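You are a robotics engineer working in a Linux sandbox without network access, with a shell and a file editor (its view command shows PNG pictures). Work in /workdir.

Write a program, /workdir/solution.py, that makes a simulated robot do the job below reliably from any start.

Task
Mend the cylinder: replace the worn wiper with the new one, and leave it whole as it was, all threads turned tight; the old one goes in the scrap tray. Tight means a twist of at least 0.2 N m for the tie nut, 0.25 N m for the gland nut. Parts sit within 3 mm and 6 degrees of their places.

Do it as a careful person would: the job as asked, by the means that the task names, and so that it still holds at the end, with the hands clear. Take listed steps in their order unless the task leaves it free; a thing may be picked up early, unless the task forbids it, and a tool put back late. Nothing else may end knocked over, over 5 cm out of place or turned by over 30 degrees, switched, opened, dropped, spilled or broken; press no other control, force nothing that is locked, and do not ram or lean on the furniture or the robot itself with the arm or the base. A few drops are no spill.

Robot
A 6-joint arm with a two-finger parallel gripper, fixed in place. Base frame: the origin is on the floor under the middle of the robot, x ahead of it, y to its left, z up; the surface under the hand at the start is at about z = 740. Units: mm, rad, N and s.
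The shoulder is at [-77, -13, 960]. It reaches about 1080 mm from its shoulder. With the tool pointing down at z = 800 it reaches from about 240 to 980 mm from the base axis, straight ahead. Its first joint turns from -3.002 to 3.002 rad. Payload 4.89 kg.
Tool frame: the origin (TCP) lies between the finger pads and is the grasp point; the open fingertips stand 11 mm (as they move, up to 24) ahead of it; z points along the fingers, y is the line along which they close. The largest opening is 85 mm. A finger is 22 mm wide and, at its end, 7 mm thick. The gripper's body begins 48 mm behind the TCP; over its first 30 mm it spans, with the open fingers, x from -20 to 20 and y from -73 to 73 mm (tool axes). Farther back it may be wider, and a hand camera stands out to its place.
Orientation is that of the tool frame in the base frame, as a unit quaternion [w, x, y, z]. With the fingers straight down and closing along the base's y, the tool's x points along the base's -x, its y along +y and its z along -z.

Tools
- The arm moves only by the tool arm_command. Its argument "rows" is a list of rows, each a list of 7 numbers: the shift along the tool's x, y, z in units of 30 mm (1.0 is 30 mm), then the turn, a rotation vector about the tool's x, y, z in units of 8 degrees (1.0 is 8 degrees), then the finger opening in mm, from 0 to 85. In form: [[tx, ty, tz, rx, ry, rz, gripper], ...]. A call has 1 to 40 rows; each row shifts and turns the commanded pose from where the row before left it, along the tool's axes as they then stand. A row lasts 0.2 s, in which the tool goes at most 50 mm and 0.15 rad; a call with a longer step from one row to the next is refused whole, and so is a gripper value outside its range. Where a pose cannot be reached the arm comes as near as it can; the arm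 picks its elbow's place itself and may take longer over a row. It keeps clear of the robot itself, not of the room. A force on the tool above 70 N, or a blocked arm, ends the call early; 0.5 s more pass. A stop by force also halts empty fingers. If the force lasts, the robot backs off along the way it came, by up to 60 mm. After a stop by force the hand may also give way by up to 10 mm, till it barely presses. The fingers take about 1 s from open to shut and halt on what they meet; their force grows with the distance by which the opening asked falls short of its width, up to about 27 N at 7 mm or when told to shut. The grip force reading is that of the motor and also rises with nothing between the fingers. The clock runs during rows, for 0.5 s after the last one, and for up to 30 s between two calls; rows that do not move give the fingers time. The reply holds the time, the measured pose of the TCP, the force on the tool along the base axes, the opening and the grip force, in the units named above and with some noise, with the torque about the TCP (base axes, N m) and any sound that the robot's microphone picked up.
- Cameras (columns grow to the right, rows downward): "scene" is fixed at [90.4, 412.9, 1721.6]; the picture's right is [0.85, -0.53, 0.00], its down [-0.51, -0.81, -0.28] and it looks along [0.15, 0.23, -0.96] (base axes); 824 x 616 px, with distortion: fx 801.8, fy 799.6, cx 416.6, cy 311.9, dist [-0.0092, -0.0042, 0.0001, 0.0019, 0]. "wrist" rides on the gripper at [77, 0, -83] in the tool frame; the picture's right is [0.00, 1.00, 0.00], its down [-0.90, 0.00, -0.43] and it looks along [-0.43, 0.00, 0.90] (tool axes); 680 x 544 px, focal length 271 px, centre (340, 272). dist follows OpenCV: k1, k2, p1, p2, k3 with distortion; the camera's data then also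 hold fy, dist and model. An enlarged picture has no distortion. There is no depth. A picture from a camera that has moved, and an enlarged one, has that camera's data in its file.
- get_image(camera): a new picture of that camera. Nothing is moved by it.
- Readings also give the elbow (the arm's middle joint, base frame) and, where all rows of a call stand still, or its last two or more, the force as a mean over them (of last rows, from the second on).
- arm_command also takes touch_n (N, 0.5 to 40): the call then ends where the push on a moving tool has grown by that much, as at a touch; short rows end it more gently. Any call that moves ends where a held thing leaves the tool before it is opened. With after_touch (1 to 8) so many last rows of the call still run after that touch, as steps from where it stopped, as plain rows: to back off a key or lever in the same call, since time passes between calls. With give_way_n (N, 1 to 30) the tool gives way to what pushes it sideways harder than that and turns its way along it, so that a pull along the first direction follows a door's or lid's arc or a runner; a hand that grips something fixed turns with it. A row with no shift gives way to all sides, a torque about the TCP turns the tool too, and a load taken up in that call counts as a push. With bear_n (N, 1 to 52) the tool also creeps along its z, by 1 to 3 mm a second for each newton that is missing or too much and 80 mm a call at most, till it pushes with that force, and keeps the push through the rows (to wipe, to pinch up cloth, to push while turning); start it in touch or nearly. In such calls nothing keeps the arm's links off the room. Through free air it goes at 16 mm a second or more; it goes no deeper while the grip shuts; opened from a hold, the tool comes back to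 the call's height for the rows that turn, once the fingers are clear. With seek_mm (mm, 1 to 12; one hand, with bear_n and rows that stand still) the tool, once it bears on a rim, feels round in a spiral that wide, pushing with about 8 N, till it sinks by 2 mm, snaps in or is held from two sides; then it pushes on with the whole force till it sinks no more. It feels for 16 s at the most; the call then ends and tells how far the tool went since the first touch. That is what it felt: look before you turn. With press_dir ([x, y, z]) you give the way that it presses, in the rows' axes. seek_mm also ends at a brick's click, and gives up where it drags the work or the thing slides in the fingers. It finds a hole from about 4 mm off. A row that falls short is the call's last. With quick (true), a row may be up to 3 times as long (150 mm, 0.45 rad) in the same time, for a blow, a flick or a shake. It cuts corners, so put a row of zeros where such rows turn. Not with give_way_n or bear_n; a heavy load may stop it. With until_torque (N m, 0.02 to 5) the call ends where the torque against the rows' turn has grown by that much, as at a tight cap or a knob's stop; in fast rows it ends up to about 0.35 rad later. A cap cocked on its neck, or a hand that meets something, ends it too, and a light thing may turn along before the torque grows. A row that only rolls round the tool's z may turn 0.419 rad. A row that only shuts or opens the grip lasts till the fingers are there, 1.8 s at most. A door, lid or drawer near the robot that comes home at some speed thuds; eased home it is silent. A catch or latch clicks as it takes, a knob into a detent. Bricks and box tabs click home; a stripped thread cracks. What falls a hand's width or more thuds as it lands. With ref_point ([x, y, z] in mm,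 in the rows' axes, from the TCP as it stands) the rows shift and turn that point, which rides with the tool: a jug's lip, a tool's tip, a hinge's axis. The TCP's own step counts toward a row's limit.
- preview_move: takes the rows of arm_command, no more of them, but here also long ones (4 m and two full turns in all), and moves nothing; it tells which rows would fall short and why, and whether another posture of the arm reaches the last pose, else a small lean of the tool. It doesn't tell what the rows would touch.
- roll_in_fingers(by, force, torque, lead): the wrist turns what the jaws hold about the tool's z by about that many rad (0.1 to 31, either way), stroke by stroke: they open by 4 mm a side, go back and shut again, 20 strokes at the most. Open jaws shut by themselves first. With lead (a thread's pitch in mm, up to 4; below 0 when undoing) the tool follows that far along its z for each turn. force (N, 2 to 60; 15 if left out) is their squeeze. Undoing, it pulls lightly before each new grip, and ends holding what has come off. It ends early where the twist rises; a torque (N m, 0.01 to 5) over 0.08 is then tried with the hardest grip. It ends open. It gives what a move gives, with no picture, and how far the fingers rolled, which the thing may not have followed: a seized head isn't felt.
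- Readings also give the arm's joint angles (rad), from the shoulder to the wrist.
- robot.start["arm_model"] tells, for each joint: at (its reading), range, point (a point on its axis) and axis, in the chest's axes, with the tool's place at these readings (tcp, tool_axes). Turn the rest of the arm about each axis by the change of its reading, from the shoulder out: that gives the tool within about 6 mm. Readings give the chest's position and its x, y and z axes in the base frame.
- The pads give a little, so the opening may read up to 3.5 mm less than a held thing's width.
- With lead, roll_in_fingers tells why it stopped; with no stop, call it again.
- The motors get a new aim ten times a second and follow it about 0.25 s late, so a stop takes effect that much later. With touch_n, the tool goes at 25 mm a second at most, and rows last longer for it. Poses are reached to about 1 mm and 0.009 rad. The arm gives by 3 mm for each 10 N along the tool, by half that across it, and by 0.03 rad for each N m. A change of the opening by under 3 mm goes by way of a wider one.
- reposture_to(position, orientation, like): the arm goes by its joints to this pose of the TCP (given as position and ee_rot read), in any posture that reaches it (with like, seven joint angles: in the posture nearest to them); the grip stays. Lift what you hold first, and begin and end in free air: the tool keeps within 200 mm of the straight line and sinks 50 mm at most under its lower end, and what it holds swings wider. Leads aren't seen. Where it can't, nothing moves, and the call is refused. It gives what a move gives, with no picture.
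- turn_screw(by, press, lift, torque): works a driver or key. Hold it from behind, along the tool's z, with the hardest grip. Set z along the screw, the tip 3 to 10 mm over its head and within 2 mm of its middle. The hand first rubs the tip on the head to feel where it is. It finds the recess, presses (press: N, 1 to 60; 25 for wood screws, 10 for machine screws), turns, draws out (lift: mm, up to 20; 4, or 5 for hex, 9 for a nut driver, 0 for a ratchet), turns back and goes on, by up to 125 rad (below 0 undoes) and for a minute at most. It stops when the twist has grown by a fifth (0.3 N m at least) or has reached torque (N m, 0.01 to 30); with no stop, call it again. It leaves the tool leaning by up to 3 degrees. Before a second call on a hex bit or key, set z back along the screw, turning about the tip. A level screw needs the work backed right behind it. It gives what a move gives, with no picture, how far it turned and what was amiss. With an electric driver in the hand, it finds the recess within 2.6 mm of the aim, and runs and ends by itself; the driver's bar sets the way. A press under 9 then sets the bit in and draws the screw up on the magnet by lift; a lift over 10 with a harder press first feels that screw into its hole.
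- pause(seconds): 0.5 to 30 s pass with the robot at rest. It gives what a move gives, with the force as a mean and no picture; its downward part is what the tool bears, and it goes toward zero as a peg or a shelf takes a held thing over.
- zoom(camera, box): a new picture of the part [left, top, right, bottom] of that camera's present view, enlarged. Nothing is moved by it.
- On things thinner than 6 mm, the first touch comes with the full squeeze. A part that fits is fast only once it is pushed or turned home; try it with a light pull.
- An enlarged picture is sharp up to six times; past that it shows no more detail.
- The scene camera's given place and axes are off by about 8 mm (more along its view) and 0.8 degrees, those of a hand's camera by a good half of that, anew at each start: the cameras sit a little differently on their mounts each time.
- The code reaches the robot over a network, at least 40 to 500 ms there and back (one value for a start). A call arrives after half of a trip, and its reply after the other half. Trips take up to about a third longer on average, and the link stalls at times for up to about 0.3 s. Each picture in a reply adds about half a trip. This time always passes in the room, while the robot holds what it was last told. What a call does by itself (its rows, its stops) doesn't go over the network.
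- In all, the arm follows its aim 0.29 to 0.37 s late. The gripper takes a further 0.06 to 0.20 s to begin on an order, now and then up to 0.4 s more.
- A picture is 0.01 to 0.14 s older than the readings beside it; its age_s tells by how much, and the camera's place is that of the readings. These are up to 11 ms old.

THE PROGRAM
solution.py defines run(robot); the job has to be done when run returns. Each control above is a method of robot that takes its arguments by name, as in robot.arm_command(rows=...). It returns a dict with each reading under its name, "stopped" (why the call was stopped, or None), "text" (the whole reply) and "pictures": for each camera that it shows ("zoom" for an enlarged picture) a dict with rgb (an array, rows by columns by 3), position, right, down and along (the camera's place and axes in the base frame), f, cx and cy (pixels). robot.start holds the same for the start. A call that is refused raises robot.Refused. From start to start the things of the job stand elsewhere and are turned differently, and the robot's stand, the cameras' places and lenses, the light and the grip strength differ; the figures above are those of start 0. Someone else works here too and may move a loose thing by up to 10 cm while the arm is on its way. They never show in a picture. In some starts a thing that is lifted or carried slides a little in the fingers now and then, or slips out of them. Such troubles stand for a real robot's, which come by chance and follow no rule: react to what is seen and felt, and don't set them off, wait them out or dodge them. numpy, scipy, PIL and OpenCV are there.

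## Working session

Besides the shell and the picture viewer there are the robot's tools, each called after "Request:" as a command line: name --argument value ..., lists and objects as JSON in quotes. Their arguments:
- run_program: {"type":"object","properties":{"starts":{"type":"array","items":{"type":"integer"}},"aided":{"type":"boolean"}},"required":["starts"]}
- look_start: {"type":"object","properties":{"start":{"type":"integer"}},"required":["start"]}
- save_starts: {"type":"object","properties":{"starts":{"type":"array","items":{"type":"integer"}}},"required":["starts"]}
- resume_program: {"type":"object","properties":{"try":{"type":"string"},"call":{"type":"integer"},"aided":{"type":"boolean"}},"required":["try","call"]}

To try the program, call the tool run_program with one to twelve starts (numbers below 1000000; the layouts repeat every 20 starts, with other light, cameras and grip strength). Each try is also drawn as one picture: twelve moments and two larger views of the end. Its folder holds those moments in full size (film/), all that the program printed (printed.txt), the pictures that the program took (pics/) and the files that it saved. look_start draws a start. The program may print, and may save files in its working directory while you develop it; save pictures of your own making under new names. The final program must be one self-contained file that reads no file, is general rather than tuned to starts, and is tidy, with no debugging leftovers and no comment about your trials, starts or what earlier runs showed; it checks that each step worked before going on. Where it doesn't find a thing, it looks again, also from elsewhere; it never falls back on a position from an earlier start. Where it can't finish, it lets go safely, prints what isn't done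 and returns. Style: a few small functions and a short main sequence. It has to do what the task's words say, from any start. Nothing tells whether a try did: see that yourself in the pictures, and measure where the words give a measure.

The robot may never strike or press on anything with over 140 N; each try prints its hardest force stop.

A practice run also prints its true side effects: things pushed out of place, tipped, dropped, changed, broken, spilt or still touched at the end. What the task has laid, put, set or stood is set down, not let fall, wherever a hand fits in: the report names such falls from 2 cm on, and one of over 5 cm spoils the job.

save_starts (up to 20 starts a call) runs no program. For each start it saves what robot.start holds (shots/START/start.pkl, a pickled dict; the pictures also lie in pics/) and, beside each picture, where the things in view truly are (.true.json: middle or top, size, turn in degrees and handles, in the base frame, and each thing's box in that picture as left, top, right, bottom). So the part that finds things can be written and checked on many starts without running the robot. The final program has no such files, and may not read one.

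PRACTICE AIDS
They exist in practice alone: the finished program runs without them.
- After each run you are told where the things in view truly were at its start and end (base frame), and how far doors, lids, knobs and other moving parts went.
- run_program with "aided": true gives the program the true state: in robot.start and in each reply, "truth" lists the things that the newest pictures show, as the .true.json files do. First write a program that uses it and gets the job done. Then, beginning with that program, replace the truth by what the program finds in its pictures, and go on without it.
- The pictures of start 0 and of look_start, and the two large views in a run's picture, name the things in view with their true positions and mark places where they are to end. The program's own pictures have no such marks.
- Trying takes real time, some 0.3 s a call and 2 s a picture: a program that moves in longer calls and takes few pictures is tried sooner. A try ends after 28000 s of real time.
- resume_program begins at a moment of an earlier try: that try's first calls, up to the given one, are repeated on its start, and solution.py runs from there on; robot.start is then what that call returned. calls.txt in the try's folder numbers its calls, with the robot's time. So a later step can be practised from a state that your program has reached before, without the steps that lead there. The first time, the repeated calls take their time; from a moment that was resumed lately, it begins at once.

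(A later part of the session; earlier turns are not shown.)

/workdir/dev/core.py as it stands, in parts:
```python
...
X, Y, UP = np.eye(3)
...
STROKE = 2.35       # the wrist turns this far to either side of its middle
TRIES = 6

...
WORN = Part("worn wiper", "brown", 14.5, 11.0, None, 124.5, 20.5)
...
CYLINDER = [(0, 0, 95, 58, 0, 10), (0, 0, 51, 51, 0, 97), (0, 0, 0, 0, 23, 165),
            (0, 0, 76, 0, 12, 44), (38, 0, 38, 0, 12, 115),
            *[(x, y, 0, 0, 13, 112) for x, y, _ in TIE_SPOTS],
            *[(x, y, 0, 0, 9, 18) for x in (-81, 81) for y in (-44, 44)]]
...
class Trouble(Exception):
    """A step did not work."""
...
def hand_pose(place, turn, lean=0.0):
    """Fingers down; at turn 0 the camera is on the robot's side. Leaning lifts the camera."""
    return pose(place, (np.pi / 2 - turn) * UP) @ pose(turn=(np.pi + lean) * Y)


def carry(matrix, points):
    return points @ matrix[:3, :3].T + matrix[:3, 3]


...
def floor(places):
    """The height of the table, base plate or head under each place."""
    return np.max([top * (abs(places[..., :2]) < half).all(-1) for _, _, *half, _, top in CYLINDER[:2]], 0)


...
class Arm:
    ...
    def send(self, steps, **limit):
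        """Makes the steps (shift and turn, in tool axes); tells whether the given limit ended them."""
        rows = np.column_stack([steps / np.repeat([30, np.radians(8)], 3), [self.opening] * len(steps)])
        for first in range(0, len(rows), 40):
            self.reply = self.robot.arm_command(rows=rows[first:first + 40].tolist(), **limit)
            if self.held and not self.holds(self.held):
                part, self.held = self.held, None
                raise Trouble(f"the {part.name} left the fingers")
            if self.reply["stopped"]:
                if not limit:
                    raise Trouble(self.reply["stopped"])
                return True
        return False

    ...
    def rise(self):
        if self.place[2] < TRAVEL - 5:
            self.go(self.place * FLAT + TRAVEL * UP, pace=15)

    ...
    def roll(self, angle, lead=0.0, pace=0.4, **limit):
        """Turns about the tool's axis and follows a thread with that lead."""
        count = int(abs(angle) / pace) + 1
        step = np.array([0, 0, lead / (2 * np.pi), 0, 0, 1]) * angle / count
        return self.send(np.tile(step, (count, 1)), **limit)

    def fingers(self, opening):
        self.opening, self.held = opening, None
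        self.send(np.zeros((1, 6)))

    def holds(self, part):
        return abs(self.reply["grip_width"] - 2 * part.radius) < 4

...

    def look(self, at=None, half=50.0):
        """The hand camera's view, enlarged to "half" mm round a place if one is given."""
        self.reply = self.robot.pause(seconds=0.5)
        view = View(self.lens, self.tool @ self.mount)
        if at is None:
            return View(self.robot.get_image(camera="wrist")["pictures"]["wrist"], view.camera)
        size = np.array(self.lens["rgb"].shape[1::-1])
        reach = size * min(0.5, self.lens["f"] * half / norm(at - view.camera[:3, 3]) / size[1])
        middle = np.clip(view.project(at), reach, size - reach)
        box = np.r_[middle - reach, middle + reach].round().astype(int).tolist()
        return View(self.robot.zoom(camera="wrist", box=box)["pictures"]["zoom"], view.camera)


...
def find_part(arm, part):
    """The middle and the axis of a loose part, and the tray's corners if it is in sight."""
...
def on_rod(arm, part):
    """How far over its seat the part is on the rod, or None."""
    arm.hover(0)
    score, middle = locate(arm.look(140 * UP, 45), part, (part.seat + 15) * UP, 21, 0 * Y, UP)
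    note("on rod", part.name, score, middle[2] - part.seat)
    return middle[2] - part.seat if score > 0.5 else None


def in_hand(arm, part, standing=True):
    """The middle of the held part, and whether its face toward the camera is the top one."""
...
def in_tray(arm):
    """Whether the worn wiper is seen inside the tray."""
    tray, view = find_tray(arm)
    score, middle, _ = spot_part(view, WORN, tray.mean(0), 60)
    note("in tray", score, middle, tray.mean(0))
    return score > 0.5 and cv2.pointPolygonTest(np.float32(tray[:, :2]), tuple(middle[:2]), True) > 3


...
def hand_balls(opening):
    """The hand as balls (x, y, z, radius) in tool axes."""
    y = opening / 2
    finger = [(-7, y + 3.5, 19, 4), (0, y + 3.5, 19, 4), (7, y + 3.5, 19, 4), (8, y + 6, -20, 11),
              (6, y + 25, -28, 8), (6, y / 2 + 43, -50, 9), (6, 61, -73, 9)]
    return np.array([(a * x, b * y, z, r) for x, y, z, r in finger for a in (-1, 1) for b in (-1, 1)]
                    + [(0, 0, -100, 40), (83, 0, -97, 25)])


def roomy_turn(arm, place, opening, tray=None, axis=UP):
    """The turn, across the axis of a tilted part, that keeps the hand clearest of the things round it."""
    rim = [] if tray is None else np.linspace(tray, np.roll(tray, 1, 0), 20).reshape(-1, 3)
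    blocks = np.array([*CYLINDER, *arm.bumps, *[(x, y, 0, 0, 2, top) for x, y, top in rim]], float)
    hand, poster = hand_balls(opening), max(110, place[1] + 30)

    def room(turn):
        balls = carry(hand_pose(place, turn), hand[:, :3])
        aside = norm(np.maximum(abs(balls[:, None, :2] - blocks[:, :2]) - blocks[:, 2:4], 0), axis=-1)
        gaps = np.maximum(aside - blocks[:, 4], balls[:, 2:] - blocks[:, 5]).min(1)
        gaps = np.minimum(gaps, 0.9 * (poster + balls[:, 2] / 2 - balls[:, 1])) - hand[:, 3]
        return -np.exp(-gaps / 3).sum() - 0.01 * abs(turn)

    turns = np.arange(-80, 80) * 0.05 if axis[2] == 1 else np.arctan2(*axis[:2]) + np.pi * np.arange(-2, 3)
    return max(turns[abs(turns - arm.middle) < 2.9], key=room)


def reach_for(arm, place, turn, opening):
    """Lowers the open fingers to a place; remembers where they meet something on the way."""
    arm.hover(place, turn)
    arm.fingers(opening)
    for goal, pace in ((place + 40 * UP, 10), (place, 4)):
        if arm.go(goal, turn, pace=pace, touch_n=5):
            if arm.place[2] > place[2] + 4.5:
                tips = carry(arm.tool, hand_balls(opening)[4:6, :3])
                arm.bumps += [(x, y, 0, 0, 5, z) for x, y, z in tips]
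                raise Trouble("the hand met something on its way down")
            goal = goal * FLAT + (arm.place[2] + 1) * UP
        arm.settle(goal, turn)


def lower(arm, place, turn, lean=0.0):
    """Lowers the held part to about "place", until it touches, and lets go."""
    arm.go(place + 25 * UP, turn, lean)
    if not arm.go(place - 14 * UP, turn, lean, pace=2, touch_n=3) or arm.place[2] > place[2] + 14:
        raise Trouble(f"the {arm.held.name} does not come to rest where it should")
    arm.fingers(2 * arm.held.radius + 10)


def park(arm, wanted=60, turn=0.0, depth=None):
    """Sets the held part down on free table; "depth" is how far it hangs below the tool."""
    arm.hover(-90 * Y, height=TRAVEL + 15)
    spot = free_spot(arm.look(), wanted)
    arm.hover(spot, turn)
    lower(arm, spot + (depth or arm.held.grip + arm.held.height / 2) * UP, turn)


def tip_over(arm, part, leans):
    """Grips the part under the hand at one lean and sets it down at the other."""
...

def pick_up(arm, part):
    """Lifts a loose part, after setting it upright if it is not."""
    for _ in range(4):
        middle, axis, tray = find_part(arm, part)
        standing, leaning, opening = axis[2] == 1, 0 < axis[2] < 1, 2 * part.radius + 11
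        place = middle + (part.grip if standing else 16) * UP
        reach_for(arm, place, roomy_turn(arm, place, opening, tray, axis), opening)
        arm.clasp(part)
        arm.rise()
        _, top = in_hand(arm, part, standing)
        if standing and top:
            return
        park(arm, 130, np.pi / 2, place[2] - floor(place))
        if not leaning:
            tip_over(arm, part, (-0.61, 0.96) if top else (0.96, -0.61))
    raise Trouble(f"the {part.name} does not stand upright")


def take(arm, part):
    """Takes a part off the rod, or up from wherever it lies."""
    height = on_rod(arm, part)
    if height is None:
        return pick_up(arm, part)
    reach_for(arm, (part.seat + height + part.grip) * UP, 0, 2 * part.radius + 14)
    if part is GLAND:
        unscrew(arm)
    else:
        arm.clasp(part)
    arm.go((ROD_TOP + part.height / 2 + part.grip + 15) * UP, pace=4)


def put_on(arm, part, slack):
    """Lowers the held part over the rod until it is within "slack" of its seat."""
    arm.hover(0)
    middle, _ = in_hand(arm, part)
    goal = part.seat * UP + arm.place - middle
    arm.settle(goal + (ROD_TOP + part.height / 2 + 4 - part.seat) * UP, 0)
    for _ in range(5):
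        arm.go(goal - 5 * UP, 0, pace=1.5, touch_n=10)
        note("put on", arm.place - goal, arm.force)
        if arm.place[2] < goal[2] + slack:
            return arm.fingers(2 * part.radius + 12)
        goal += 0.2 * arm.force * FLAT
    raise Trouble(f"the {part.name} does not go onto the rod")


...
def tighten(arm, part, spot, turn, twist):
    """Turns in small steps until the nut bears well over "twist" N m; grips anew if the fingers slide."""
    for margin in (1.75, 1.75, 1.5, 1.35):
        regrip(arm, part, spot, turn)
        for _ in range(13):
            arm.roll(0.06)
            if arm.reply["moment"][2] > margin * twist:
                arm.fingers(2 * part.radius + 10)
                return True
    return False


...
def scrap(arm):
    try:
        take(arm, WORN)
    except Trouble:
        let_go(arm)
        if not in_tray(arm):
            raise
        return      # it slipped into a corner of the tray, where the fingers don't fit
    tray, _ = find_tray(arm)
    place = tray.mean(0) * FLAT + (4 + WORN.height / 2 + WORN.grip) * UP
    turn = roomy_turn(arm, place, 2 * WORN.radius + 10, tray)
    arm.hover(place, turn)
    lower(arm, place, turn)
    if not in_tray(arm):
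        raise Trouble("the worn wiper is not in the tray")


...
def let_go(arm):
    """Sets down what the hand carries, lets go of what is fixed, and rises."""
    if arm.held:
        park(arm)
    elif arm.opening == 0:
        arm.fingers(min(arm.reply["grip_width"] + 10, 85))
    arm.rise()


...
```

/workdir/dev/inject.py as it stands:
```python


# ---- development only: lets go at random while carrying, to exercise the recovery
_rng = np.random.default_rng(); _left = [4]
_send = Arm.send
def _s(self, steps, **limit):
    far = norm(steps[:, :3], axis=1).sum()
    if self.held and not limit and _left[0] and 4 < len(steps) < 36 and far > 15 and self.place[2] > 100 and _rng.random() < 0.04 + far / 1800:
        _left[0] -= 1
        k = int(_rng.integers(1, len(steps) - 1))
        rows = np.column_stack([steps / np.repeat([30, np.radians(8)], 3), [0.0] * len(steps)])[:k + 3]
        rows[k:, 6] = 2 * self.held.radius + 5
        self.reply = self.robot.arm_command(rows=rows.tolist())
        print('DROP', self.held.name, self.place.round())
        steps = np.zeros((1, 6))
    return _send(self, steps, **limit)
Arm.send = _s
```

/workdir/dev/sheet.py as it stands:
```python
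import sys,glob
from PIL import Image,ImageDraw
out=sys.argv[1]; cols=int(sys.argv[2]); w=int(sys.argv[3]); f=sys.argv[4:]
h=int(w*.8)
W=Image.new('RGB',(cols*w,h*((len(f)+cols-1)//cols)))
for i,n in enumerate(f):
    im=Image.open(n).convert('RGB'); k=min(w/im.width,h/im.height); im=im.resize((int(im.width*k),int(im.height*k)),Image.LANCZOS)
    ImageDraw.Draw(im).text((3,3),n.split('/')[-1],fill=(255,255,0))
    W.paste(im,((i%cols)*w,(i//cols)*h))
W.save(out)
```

```bash
cd /workdir; F() { grep -v "T tie\|settle\|rise\|>look\|fingers>" | cut -c1-150; }; grep -h "in tray" runs/025*/log.txt; echo 50; grep -A200 "DROP gland nut \[ -39" runs/025_start50/log.txt | grep "^  \|clasp" | cut -c1-130 | head -70; echo 53; grep -A70 "DROP gland nut \[ -1\. " runs/025_start53/log.txt | grep "^  \|reach_for>_s" | grep -v "T tie" | cut -c1-150
```

```text
  # in tray 0.5226238 [  -4.95 -180.9    14.5 ] [ -32.23 -138.15   28.  ]
  # in tray 0.8032181 [261.35 -75.62   5.5 ] [260.45 -77.42  28.  ]
  # in tray 0.8807337 [144.06  85.82   5.5 ] [144.21  84.32  28.  ]
  # in tray 0.75261563 [153.73  71.15   5.5 ] [153.13  68.9   28.  ]
  # in tray 0.87992793 [199.25  29.95   5.5 ] [200.  28.  28.]
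  # in tray 0.72807866 [256.86 -68.58   5.5 ] [258.81 -70.68  28.  ]
  # in tray 0.7988556 [ 123.25 -165.29    5.5 ] [ 123.4  -168.29   28.  ]
50
  ! DROP gland nut [ -39. -194.  216.]
  ! Mishap: the gland nut left the fingers.
  T gland nut [ -46.4 -173.8   16.1] yaw 41.0 tilt 0 z [ 0. 32.] 
  T scrap tray [  48.9 -124.7   14.1] yaw -77.0 tilt 0 z [ 0. 28.] 
  # on rod gland nut 0.20028226 -2.40
  # spot gland nut 0.84755117 [ -46.3  -173.94   16.  ] [0. 0. 1.]
  # close 0.99733925 [ -46.45 -173.64   16.  ] [0. 0. 1.]
126 248 clasp>fingers>_s p[ -46.3 -173.6   37.4] t0.40 z[ 5 -3] F[-0.1 -0.1  2.4] M[-0.02, 0.01, 0.0] w46.2/31  
  T gland nut [ -45.7 -173.1  192.1] yaw 41.0 tilt 1 z [176. 209.] tool [-0.1 -0.2 21.2]
  # in hand gland nut [-0.91  0.09 21.25] 0.99688
  # hole 0.9340371
  T gland nut [ -0.7 -89.5 209.1] yaw 64.0 tilt 0 z [193. 226.] tool [-0.5  0.2 21.6]
  # free [ -39. -195.   -0.] 60.54419
  ! DROP gland nut [ -36. -185.  217.]
  ! Mishap: the gland nut left the fingers.
  T gland nut [-79.2 -80.5  23.1] yaw -60.0 tilt 90 z [-9. 54.] 
  T scrap tray [  51.  -126.8   14.1] yaw -77.0 tilt 0 z [ 0. 28.] 
  # on rod gland nut 0.1941213 -3.45
  # spot gland nut 0.5299329 [-81.  -81.9  22.5] [0.26 0.97 0.  ]
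  # close 0.69911003 [-79.5  -80.85  22.5 ] [0.26 0.97 0.  ]
156 328 clasp>fingers>_s p[-79.1 -81.2  39. ] t0.26 z[-1 -2] F[0.1 0.8 0.4] M[0.02, -0.03, 0.02] w45.2/30  
  T gland nut [-79.2 -81.9 198.1] yaw -60.0 tilt 90 z [166. 230.] tool [ 0.   0.3 16.5]
  # in hand gland nut [-2.07  0.09 16.88] 0.6582997
  # hole 0.31747714
  T gland nut [  0.  -88.8 213.1] yaw -45.0 tilt 90 z [181. 245.] tool [-0.4 -0.4 16.9]
  # free [-231. -132.    0.] 132.0
172 362 clasp>fingers>_s p[-218.1 -133.2   24. ] t1.57 z[-817    0] F[-0.5 -0.2  1.3] M[-0.02, 0.03, -0.01] w45.1/30  
  T gland nut [-230.4 -133.3   16.1] yaw -169.0 tilt 0 z [ 0. 32.] 
  # spot gland nut 0.78619176 [-229.39 -133.39   16.  ] [0. 0. 1.]
  # close 0.9899142 [-229.99 -134.14   16.  ] [0. 0. 1.]
191 410 clasp>fingers>_s p[-229.5 -133.9   37.2] t0.00 z[ 1 -3] F[ 0.8 -0.4  0.4] M[-0.02, 0.01, 0.04] w45.4/30  
  T gland nut [-229.7 -134.   193.1] yaw -169.0 tilt 1 z [177. 210.] tool [-0.3  0.2 21.6]
  # in hand gland nut [-0.58  0.1  20.8 ] 0.99518937
  # hole 0.96057785
  T gland nut [  0.  -88.8 209.1] yaw -169.0 tilt 0 z [192. 225.] tool [-0.4 -0.  20.7]
  # free [ -39. -195.   -0.] 60.54419
  ! DROP gland nut [ -37. -186.  217.]
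  ! Mishap: the gland nut left the fingers.
  T gland nut [ -38.6 -171.6   23.1] yaw -13.0 tilt 90 z [-9. 55.] 
  # on rod gland nut 0.18885069 -3.00
  # spot gland nut 0.69962096 [ -39.9 -172.5   22.5] [-0.5   0.87  0.  ]
  # close 0.8405521 [ -38.85 -171.45   22.5 ] [-0.5   0.87  0.  ]
216 482 clasp>fingers>_s p[ -38.9 -171.3   38.7] t-0.52 z[-2  0] F[ 0.2  0.5 -0.1] M[-0.02, -0.04, 0.01] w45.7/30  
  T gland nut [ -39.3 -170.9  199.1] yaw -16.0 tilt 90 z [167. 232.] tool [-0.1  0.5 16.1]
  # in hand gland nut [ 1.22  0.09 14.02] 0.76934165
  # hole 0.3390513
  T gland nut [ -0.7 -90.9 214.1] yaw -46.0 tilt 90 z [182. 246.] tool [ 0.1  0.4 15.9]
  # free [-228. -132.    0.] 132.0
  ! DROP gland nut [-228. -131.  214.]
  ! Mishap: the gland nut left the fingers.
  T gland nut [  74.5 -158.6   27.1] yaw 101.0 tilt 90 z [-5. 58.] 
  T scrap tray [  58.1 -131.    14.1] yaw -77.0 tilt 0 z [ 0. 28.] 
  # on rod gland nut 0.20207304 -3.30
  # spot gland nut 0.7458458 [  74.1  -160.65   22.5 ] [0.61 0.79 0.  ]
  # close 0.6044244 [  74.4 -159.3   27.6] [-0.77  0.32  0.55]
242 563 clasp>fingers>_s p[  74.4 -159.8   51.4] t-1.18 z[-6  1] F[ 0.8 -1.8  7.3] M[-0.12, 0.19, 0.0] w31.9/30  
  ! Mishap: the fingers did not shut on the gland nut.
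  T gland nut [  72.3 -155.    27.1] yaw 112.0 tilt 90 z [-5. 58.] 
  T scrap tray [  56.7 -125.4   14.1] yaw -72.0 tilt 0 z [ 0. 28.] 
  # on rod gland nut 0.20358773 -2.85
  # spot gland nut 0.9368432 [  73.35 -157.35   22.5 ] [0.38 0.92 0.  ]
  # close 0.5661242 [  73.2 -154.5   22.5] [0.38 0.92 0.  ]
264 635 clasp>fingers>_s p[  73.  -154.4   38.8] t0.39 z[-6  2] F[ 0.2 -0.5 -0.7] M[0.0, -0.01, -0.01] w47.8/31  
  T gland nut [  70.9 -155.   202.1] yaw 112.0 tilt 90 z [170. 234.] tool [ 1.4  1.7 12.3]
  T scrap tray [  51.  -126.8  189.1] yaw -68.0 tilt 1 z [175. 204.] tool [-17.1  30.9  25.1]
  # in hand gland nut [-12.72   0.12  22.62] 0.5284459
  # hole 0.41863394
  T gland nut [ -0.7 -89.5 218.1] yaw 135.0 tilt 90 z [186. 250.] tool [ 1.   1.5 12. ]
  T scrap tray [-29.7 -71.9 205.1] yaw -45.0 tilt 1 z [190. 220.] tool [-16.5  30.7  24.9]
  # free [ 159. -156.    0.] 130.06976
53
  ! DROP gland nut [ -1.  -2. 216.]
  ! Mishap: the gland nut left the fingers.
  T wiper [ -0.6  -0.9 123.6] yaw 62.0 tilt 0 z [119. 130.] 
  T gland nut [-24.8 -43.2 119.6] yaw -140.0 tilt 22 z [ 95. 145.] 
  # on rod gland nut 0.29766664 -5.40
  # spot gland nut 0.9909136 [-19.42 -44.2  113.  ] [0. 0. 1.]
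  # close 0.9993491 [-24.9  -43.2  120.21] [ 0.34 -0.14  0.93]
387 666 pick_up>reach_for>_s p[-26.6 -43.2 176.2] t-1.17 z[-1 -4] F[ 0.4 -0.2 -0.3] M[0.05, -0.01, 0.0] w55.8/0  
392 673 pick_up>reach_for>_s p[-23.2 -43.  143.3] t-1.18 z[1 4] F[-0.9 -0.6  1.6] M[0.04, -0.01, 0.01] w55.8/0 stopped in row 10: the force on the too
  ! Mishap: the hand met something on its way down.
  T wiper [  0.2  -0.2 123.6] yaw 61.0 tilt 0 z [119. 130.] 
  # on rod gland nut 0.2692388 -11.85
  # spot gland nut 0.98330665 [-19.58 -44.35 113.  ] [0. 0. 1.]
  # close 0.9984208 [-24.75 -43.2  120.21] [ 0.34 -0.14  0.93]
405 709 pick_up>reach_for>_s p[-26.1 -44.3 177.3] t-1.18 z[1 4] F[ 0.7 -0.4 -0.4] M[0.02, -0.01, 0.05] w55.8/0  
408 714 pick_up>reach_for>_s p[-23.  -43.3 143.6] t-1.18 z[ 1 -4] F[-0.3 -0.8  2.3] M[0.0, -0.01, -0.02] w55.8/0 stopped in row 10: the force on the t
  ! Mishap: the hand met something on its way down.
  # on rod gland nut 0.28836745 -4.35
  # spot gland nut 0.981538 [-19.75 -43.75 113.  ] [0. 0. 1.]
  # close 0.9985082 [-24.75 -42.9  120.21] [ 0.34 -0.14  0.93]
421 752 pick_up>reach_for>_s p[-23.4 -43.3 176.1] t-1.18 z[0 0] F[-0.8 -0.1  0. ] M[-0.03, -0.02, 0.03] w55.8/0  
428 762 pick_up>reach_for>_s p[-25.3 -43.4 143.3] t-1.18 z[2 0] F[0.4 0.1 1.1] M[0.01, -0.01, -0.01] w55.8/0 stopped in row 11: the force on the tool 
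  ! Mishap: the hand met something on its way down.
  # on rod gland nut 0.27554864 -12.75
  # spot gland nut 0.99037224 [-19.27 -44.2  113.  ] [0. 0. 1.]
```

```bash
cd /workdir; echo 56; grep -A400 "DROP clamp pad \[ -0" runs/025_start56/log.txt | grep "^  \|reach_for>_s" | grep -v "T tie" | cut -c1-150 | head -70; echo 58;  grep -A100 "DROP clamp pad \[   1" runs/025_start58/log.txt | grep "^  " | grep -v "T tie" | cut -c1-150 | head -40; python3 dev/sheet.py v/s.png 2 760 runs/025_start50/film/11_* runs/025_start53/film/11_* runs/025_start56/film/11_* runs/025_start58/film/11_*
```

```text
56
  ! DROP clamp pad [ -0.   1. 216.]
  ! Mishap: the clamp pad left the fingers.
  T clamp pad [ 5.3 87.1  8.6] yaw 140.0 tilt 180 z [ 0. 17.] 
  # on rod clamp pad 0.06484378 0.60
  # spot clamp pad 0.43653083 [100.95  29.55  12.63] [-0.26 -0.26  0.93]
  # spot clamp pad 0.35257998 [256.95 -71.4   15.  ] [0.61 0.79 0.  ]
  # spot clamp pad 0.4086741 [-245.25  164.4    15.  ] [1. 0. 0.]
  # spot clamp pad 0.35428262 [16.65 94.95 15.  ] [0.61 0.79 0.  ]
  # spot clamp pad 0.8316305 [ 4.76 87.05  7.6 ] [0. 0. 1.]
  # close 0.89647347 [ 5.4  86.55 12.63] [-0.   -0.37  0.93]
408 910 pick_up>reach_for>_s p[ 5.5 86.7 68. ] t3.15 z[4 0] F[-0.   0.1  0.4] M[0.0, -0.02, -0.01] w40.9/0  
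414 921 pick_up>reach_for>_s p[ 5.3 87.  28.4] t3.15 z[ 0 -6] F[-0.1  0.6 -0.5] M[0.03, -0.02, 0.0] w40.9/0  
  T clamp pad [  5.3  86.1 194.6] yaw 140.0 tilt 179 z [185. 202.] tool [ 0.2  0.3 19.7]
  # in hand clamp pad [ 4.8   0.12 15.25] 0.79407144
  # hole 0.7469851
  T clamp pad [ -1.  -89.9 209.6] yaw -40.0 tilt 179 z [200. 217.] tool [-0.4  0.5 19.8]
  # free [-177. -144.    0.] 131.36278
  T clamp pad [-175.7 -144.6    8.6] yaw -130.0 tilt 180 z [ 0. 17.] 
  # spot clamp pad 0.80609244 [-178.42 -143.97    7.6 ] [0. 0. 1.]
  # close 0.9097266 [-176.02 -143.67    7.6 ] [0. 0. 1.]
437 984 pick_up>reach_for>_s p[-174.5 -144.8   65.7] t-0.00 z[ 4 -2] F[ 0.5 -0.2  0.3] M[0.01, 0.03, 0.01] w40.7/0  
440 990 pick_up>reach_for>_s p[-176.5 -143.4   26.1] t0.00 z[ 4 -2] F[0.1 0.1 0.1] M[0.02, 0.01, 0.02] w40.7/0  
  ! Mishap: the fingers did not shut on the clamp pad.
  T clamp pad [-201.5 -206.7    8.6] yaw -131.0 tilt 180 z [ 0. 17.] 
  # on rod clamp pad 0.058546495 0.45
  # spot clamp pad 0.79085904 [-203.9  -208.15    7.6 ] [0. 0. 1.]
  # miss [-1.6  1.2 -3.6]
  # close 0.92629606 [-201.2 -206.8    7.6] [0. 0. 1.]
459 1032 pick_up>reach_for>_s p[-200.9 -205.7   65.1] t-0.00 z[-6  6] F[ 0.3  0.3 -0.2] M[0.0, 0.01, 0.01] w40.9/0  
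461 1036 pick_up>reach_for>_s p[-201.3 -206.4   26.7] t-0.00 z[ 0 -6] F[ 0.1 -0.3  0.6] M[0.02, 0.02, -0.03] w40.9/0  
  T clamp pad [-201.5 -206.7  196.6] yaw -131.0 tilt 179 z [187. 204.] tool [ 0.1  0.1 17.8]
  # in hand clamp pad [-0.83  0.02 19.62] 0.8614424
  # hole 0.826467
  T clamp pad [  0.  -90.9 211.6] yaw -130.0 tilt 180 z [203. 219.] tool [ 1.3 -0.1 18.2]
  # free [-174. -147.    0.] 130.13487
  T clamp pad [-161.7 -142.5   14.6] yaw -178.0 tilt 86 z [-6. 34.] 
  # spot clamp pad 0.7737758 [-162.9  -142.95   15.  ] [1. 0. 0.]
  # close 0.7053054 [-161.55 -143.4    15.  ] [1. 0. 0.]
495 1130 pick_up>reach_for>_s p[-161.2 -141.7   71.1] t1.57 z[0 0] F[-0.9 -0.2 -0.1] M[-0.04, -0.04, 0.01] w40.8/0  
499 1138 pick_up>reach_for>_s p[-160.6 -143.5   32.3] t1.57 z[0 0] F[-0.2  0.7 -0.8] M[-0.02, 0.0, -0.01] w40.8/0  
  T clamp pad [-161.7 -143.5  198.6] yaw -179.0 tilt 86 z [178. 218.] tool [-0.3  0.5 16.4]
  # in hand clamp pad [-0.71  0.02 18.23] 0.93198997
  # hole 0.90537643
  ! DROP clamp pad [-28. -98. 226.]
  ! Mishap: the clamp pad left the fingers.
  T clamp pad [-356.2  -23.4   14.6] yaw 58.0 tilt 90 z [-4. 33.] 
  # on rod clamp pad 0.06533241 0.45
  # spot clamp pad 0.40463653 [255.45 -72.3   15.  ] [0.87 0.5  0.  ]
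  # spot clamp pad 0.34832707 [258.45 -70.95  15.  ] [0.71 0.71 0.  ]
  # spot clamp pad 0.7600139 [-357.45  -23.4    15.  ] [0.61 0.79 0.  ]
  # close 0.8610821 [-356.7   -23.85   15.  ] [0.5  0.87 0.  ]
525 1216 pick_up>reach_for>_s p[-356.7  -24.5   72.1] t0.52 z[ 5 -3] F[-0.8  0.1 -0.8] M[0.0, -0.05, 0.05] w40.9/0  
528 1223 pick_up>reach_for>_s p[-356.3  -23.3   31. ] t0.53 z[8 6] F[0.2 0.1 0.8] M[0.01, 0.01, -0.01] w40.9/0  
  T clamp pad [-356.2  -23.4  198.6] yaw 59.0 tilt 90 z [180. 217.] tool [-0.8  0.4 16.2]
  # in hand clamp pad [-0.06  0.11 16.43] 0.8956001
  # hole 0.89431345
  ! DROP clamp pad [-235.  -45.  220.]
  ! Mishap: the clamp pad left the fingers.
  T clamp pad [-396.6   61.5   14.6] yaw 104.0 tilt 86 z [-6. 34.] 
  # on rod clamp pad 0.06371054 0.60
  # spot clamp pad 0.45639014 [99.45 30.6  12.63] [-0.26 -0.26  0.93]
  # close 0.3923343 [63.6 21.  17.6] [0. 0. 1.]
  # spot clamp pad 0.37202016 [258.  -71.4  15. ] [0.38 0.92 0.  ]
  # spot clamp pad 0.7877597 [-397.35   62.7    15.  ] [-0.26  0.97  0.  ]
  # close 0.8872021 [-397.5   61.8   15. ] [-0.26  0.97  0.  ]
557 1313 pick_up>reach_for>_s p[-398.2   62.8   71.4] t-0.26 z[-1 -8] F[-0.2  0.2 -0.3] M[-0.01, -0.04, 0.0] w40.6/0  
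559 1317 pick_up>reach_for>_s p[-397.1   61.4   52.7] t-0.26 z[-10   3] F[-0.2  0.5  0.6] M[-0.01, 0.01, -0.03] w40.6/0 stopped in row 8: the force on
  ! Mishap: the hand met something on its way down.
  # on rod clamp pad 0.063230135 0.90
  # spot clamp pad 0.44736418 [99.9  30.45 12.63] [-0.26 -0.26  0.93]
58
  ! DROP clamp pad [   1. -132.   50.]
  ! Mishap: the clamp pad left the fingers.
  T clamp pad [   0.1 -131.8    8. ] yaw -45.0 tilt 0 z [ 0. 17.] 
  # on rod clamp pad 0.12960987 -0.60
  # spot clamp pad 0.86369324 [  -0.16 -131.58    7.6 ] [0. 0. 1.]
  # close 0.91563416 [   0.14 -131.73    7.6 ] [0. 0. 1.]
  T clamp pad [  -1.3 -130.3  198. ] yaw -45.0 tilt 0 z [189. 206.] tool [-1.1  0.4 17.2]
  # in hand clamp pad [-0.6   0.17 17.93] 0.8283119
  # hole 0.07668981
  T clamp pad [  0.1 -89.3 212. ] yaw -50.0 tilt 0 z [204. 221.] tool [-1.1 -0.1 17.9]
  # free [   0. -132.    0.] 72.0
  T clamp pad [   0.1 -130.3    8. ] yaw -50.0 tilt 0 z [ 0. 17.] 
  # on rod gland nut 0.9373875 0.00
  # miss [-0.1  0.   4. ]
  # miss [ 0.1 -0.   4. ]
```

View /workdir/v/s.png

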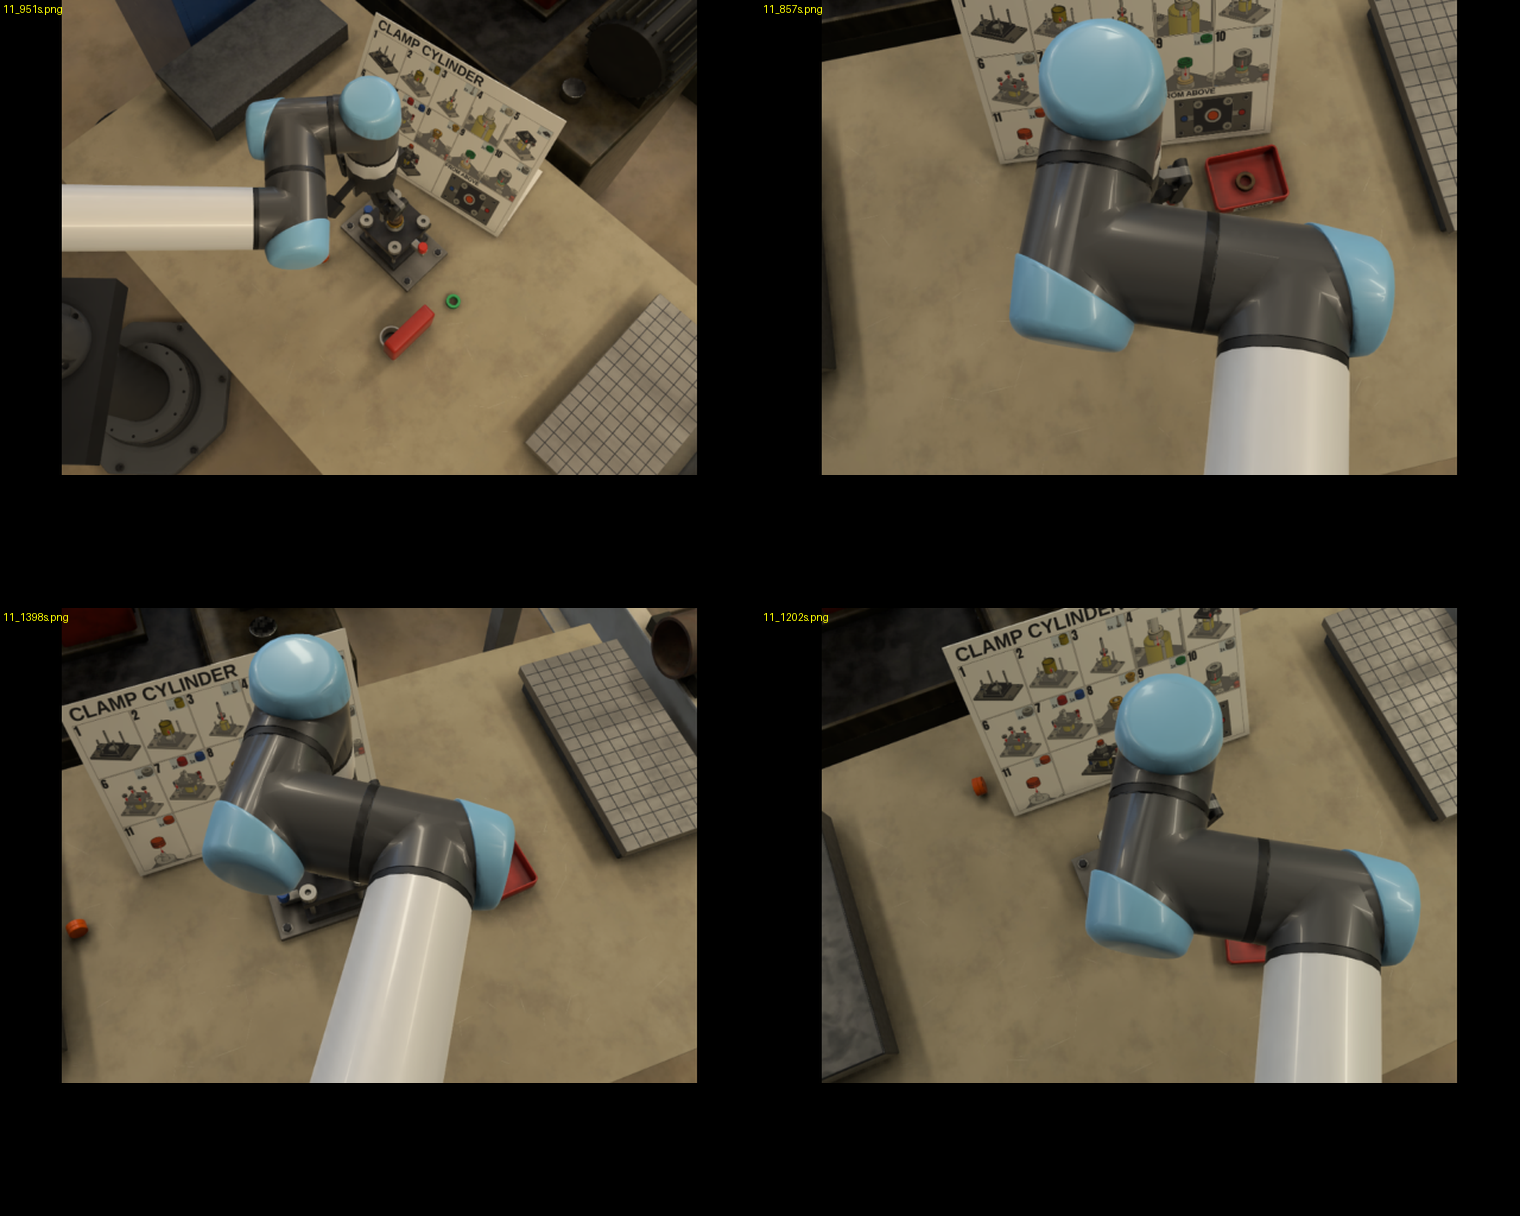

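```bash
cd /workdir/dev; python3 - <<'E'
s=open('core.py').read()
def rep(a,b):
    global s
    assert s.count(a)==1,a
    s=s.replace(a,b)
rep("TRIES = 6","TRIES = 8")
rep("if self.held and not self.holds(self.held):","if self.held and not self.holds():")
a=s.index('    def holds('); b=s.index('    def look(')
s=s[:a]+'''    def holds(self):
        return self.reply["grip_width"] > 6 and self.reply["grip_force"] > 10

    def clasp(self, part, loose=True, square=True):
        """Shuts the fingers; a square grip is one across the part's diameter."""
        self.fingers(0)
        if not self.holds() or square and abs(self.reply["grip_width"] - 2 * part.radius) > 4:
            raise Trouble(f"the fingers did not shut on the {part.name}")
        self.held = part if loose else None

    def release(self):
        self.fingers(min(self.reply["grip_width"] + 11, 85))

'''+s[b:]
rep("    arm.fingers(2 * arm.held.radius + 10)\n","    arm.release()\n")
rep("return arm.fingers(2 * part.radius + 12)","return arm.release()")
rep("                arm.fingers(2 * part.radius + 10)\n","                arm.release()\n")
rep("        arm.fingers(min(arm.reply[\"grip_width\"] + 10, 85))\n","        arm.release()\n")
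rep("return score > 0.5 and cv2.point","return score > 0.62 and cv2.point")
rep("(7, y + 3.5, 19, 4), (8, y + 6, -20, 11),\n              (6, y + 25","(7, y + 3.5, 19, 4), (0, y - 3, 19, 3),\n              (8, y + 6, -20, 11), (6, y + 25")
a=s.index('def roomy_turn('); b=s.index('def reach_for(')
s=s[:a]+'''def roomy_grip(arm, part, place, tray, axis=UP):
    """The turn and opening that keep the hand clearest of the things round it, and whether that grip is square."""
    rim = [] if tray is None else np.linspace(tray, np.roll(tray, 1, 0), 20).reshape(-1, 3)
    blocks = np.array([*CYLINDER, *arm.bumps, *[(x, y, 0, 0, 2, top) for x, y, top in rim]], float)
    poster = max(110, place[1] + 30)    # it stands behind the cylinder and leans back

    def rate(turn):
        tool = hand_pose(place, turn)
        skew = np.arcsin(min(abs(tool[:3, 1] @ axis), 1))
        opening = 2 * part.radius * np.cos(skew) + part.height * np.sin(skew) + 11
        hand = hand_balls(opening)
        balls = carry(tool, hand[:, :3])
        aside = norm(np.maximum(abs(balls[:, None, :2] - blocks[:, :2]) - blocks[:, 2:4], 0), axis=-1)
        gaps = np.maximum(aside - blocks[:, 4], balls[:, 2:] - blocks[:, 5]).min(1)
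        gaps = np.minimum(gaps, 0.9 * (poster + balls[:, 2] / 2 - balls[:, 1])) - hand[:, 3]
        return np.exp(-gaps / 3).sum() + 0.01 * abs(turn) + skew + 6 * np.sin(2 * skew), turn, opening, skew < 0.1

    return min(map(rate, arm.middle + np.arange(-2.9, 2.9, 0.04)))[1:]


'''+s[b:]
a=s.index('def pick_up('); b=s.index('def take(')
s=s[:a]+'''def pick_up(arm, part):
    """Lifts a loose part; one that is not upright is first moved to free table and set upright."""
    for _ in range(5):
        middle, axis, tray = find_part(arm, part)
        standing = axis[2] == 1
        place = middle + (part.grip if standing else 16) * UP
        turn, opening, square = roomy_grip(arm, part, place, tray, axis)
        square = square and axis[2] in (0, 1)
        reach_for(arm, place, turn, opening)
        arm.clasp(part, square=square)
        arm.rise()
        _, top = in_hand(arm, part, standing)
        if standing and top:
            return
        park(arm, 130, np.pi / 2, place[2] - floor(place))
        if square:
            tip_over(arm, part, (-0.61, 0.96) if top else (0.96, -0.61))
    raise Trouble(f"the {part.name} does not stand upright")


'''+s[b:]
rep("    turn = roomy_turn(arm, place, 2 * WORN.radius + 10, tray)\n","    turn, _, _ = roomy_grip(arm, WORN, place, tray)\n")
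rep('''        if not in_tray(arm):
            raise
''','''        if on_rod(arm, WORN) is not None or not in_tray(arm):
            raise
''')
open('core.py','w').write(s)
E
grep -n "roomy_turn\|hand_balls" core.py; sed -n '/^def hand_balls/,/^def roomy/p' core.py; grep -h -B1 "left the fingers" ../runs/0{16,20,23,25}_*/log.txt | grep -v "Mishap\|^--\|w0\.[0-9]/" | cut -c1-220; cat ../runs/02[0345]_*/log.txt | grep "clasp" | grep -o "w[0-9.]*/[0-9]*" | cut -d/ -f2 | sort -n | uniq -c | head
```

```text
458:def hand_balls(opening):
477:        hand = hand_balls(opening)
494:                tips = carry(arm.tool, hand_balls(opening)[4:6, :3])
def hand_balls(opening):
    """The hand as balls (x, y, z, radius) in tool axes."""
    y = opening / 2
    finger = [(-7, y + 3.5, 19, 4), (0, y + 3.5, 19, 4), (7, y + 3.5, 19, 4), (0, y - 3, 19, 3),
              (8, y + 6, -20, 11), (6, y + 25, -28, 8), (6, y / 2 + 43, -50, 9), (6, 61, -73, 9)]
    return np.array([(a * x, b * y, z, r) for x, y, z, r in finger for a in (-1, 1) for b in (-1, 1)]
                    + [(0, 0, -100, 40), (83, 0, -97, 25)])


def roomy_grip(arm, part, place, tray, axis=UP):
41 74 remove>park>hover p[  0.4 -89.5 231.1] t-0.00 z[ 0 -6] F[-1.1 -0.4  0.1] M[-0.04, 0.02, 0.04] w12.3/1  ['heard: thud']
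      1 19
      2 20
      1 22
      1 23
      5 24
     25 25
     56 26
     52 27
     59 28
     83 29
```

```bash
cd /workdir; sed -i 's/_left = \[4\]/_left = [3]/; s/0.04 + far \/ 1800/(0.04 + far \/ 1800) * (0.35 if self.held is PAD else 1.8 if self.held in (WORN, NEW) else 1)/' dev/inject.py; cat dev/core.py dev/hook.py dev/inject.py > solution.py; python3 -c "import runpy; runpy.run_path('solution.py')"; grep -n "DROP gland nut \[ -1\. " -A1 runs/025_start53/log.txt | cut -c1-60
```

```text
408:  ! DROP gland nut [ -1.  -2. 216.]
409-374 631 put_on>hover>_s p[ -1.5  -1.8 215.9] t-0.01 z[-4
```

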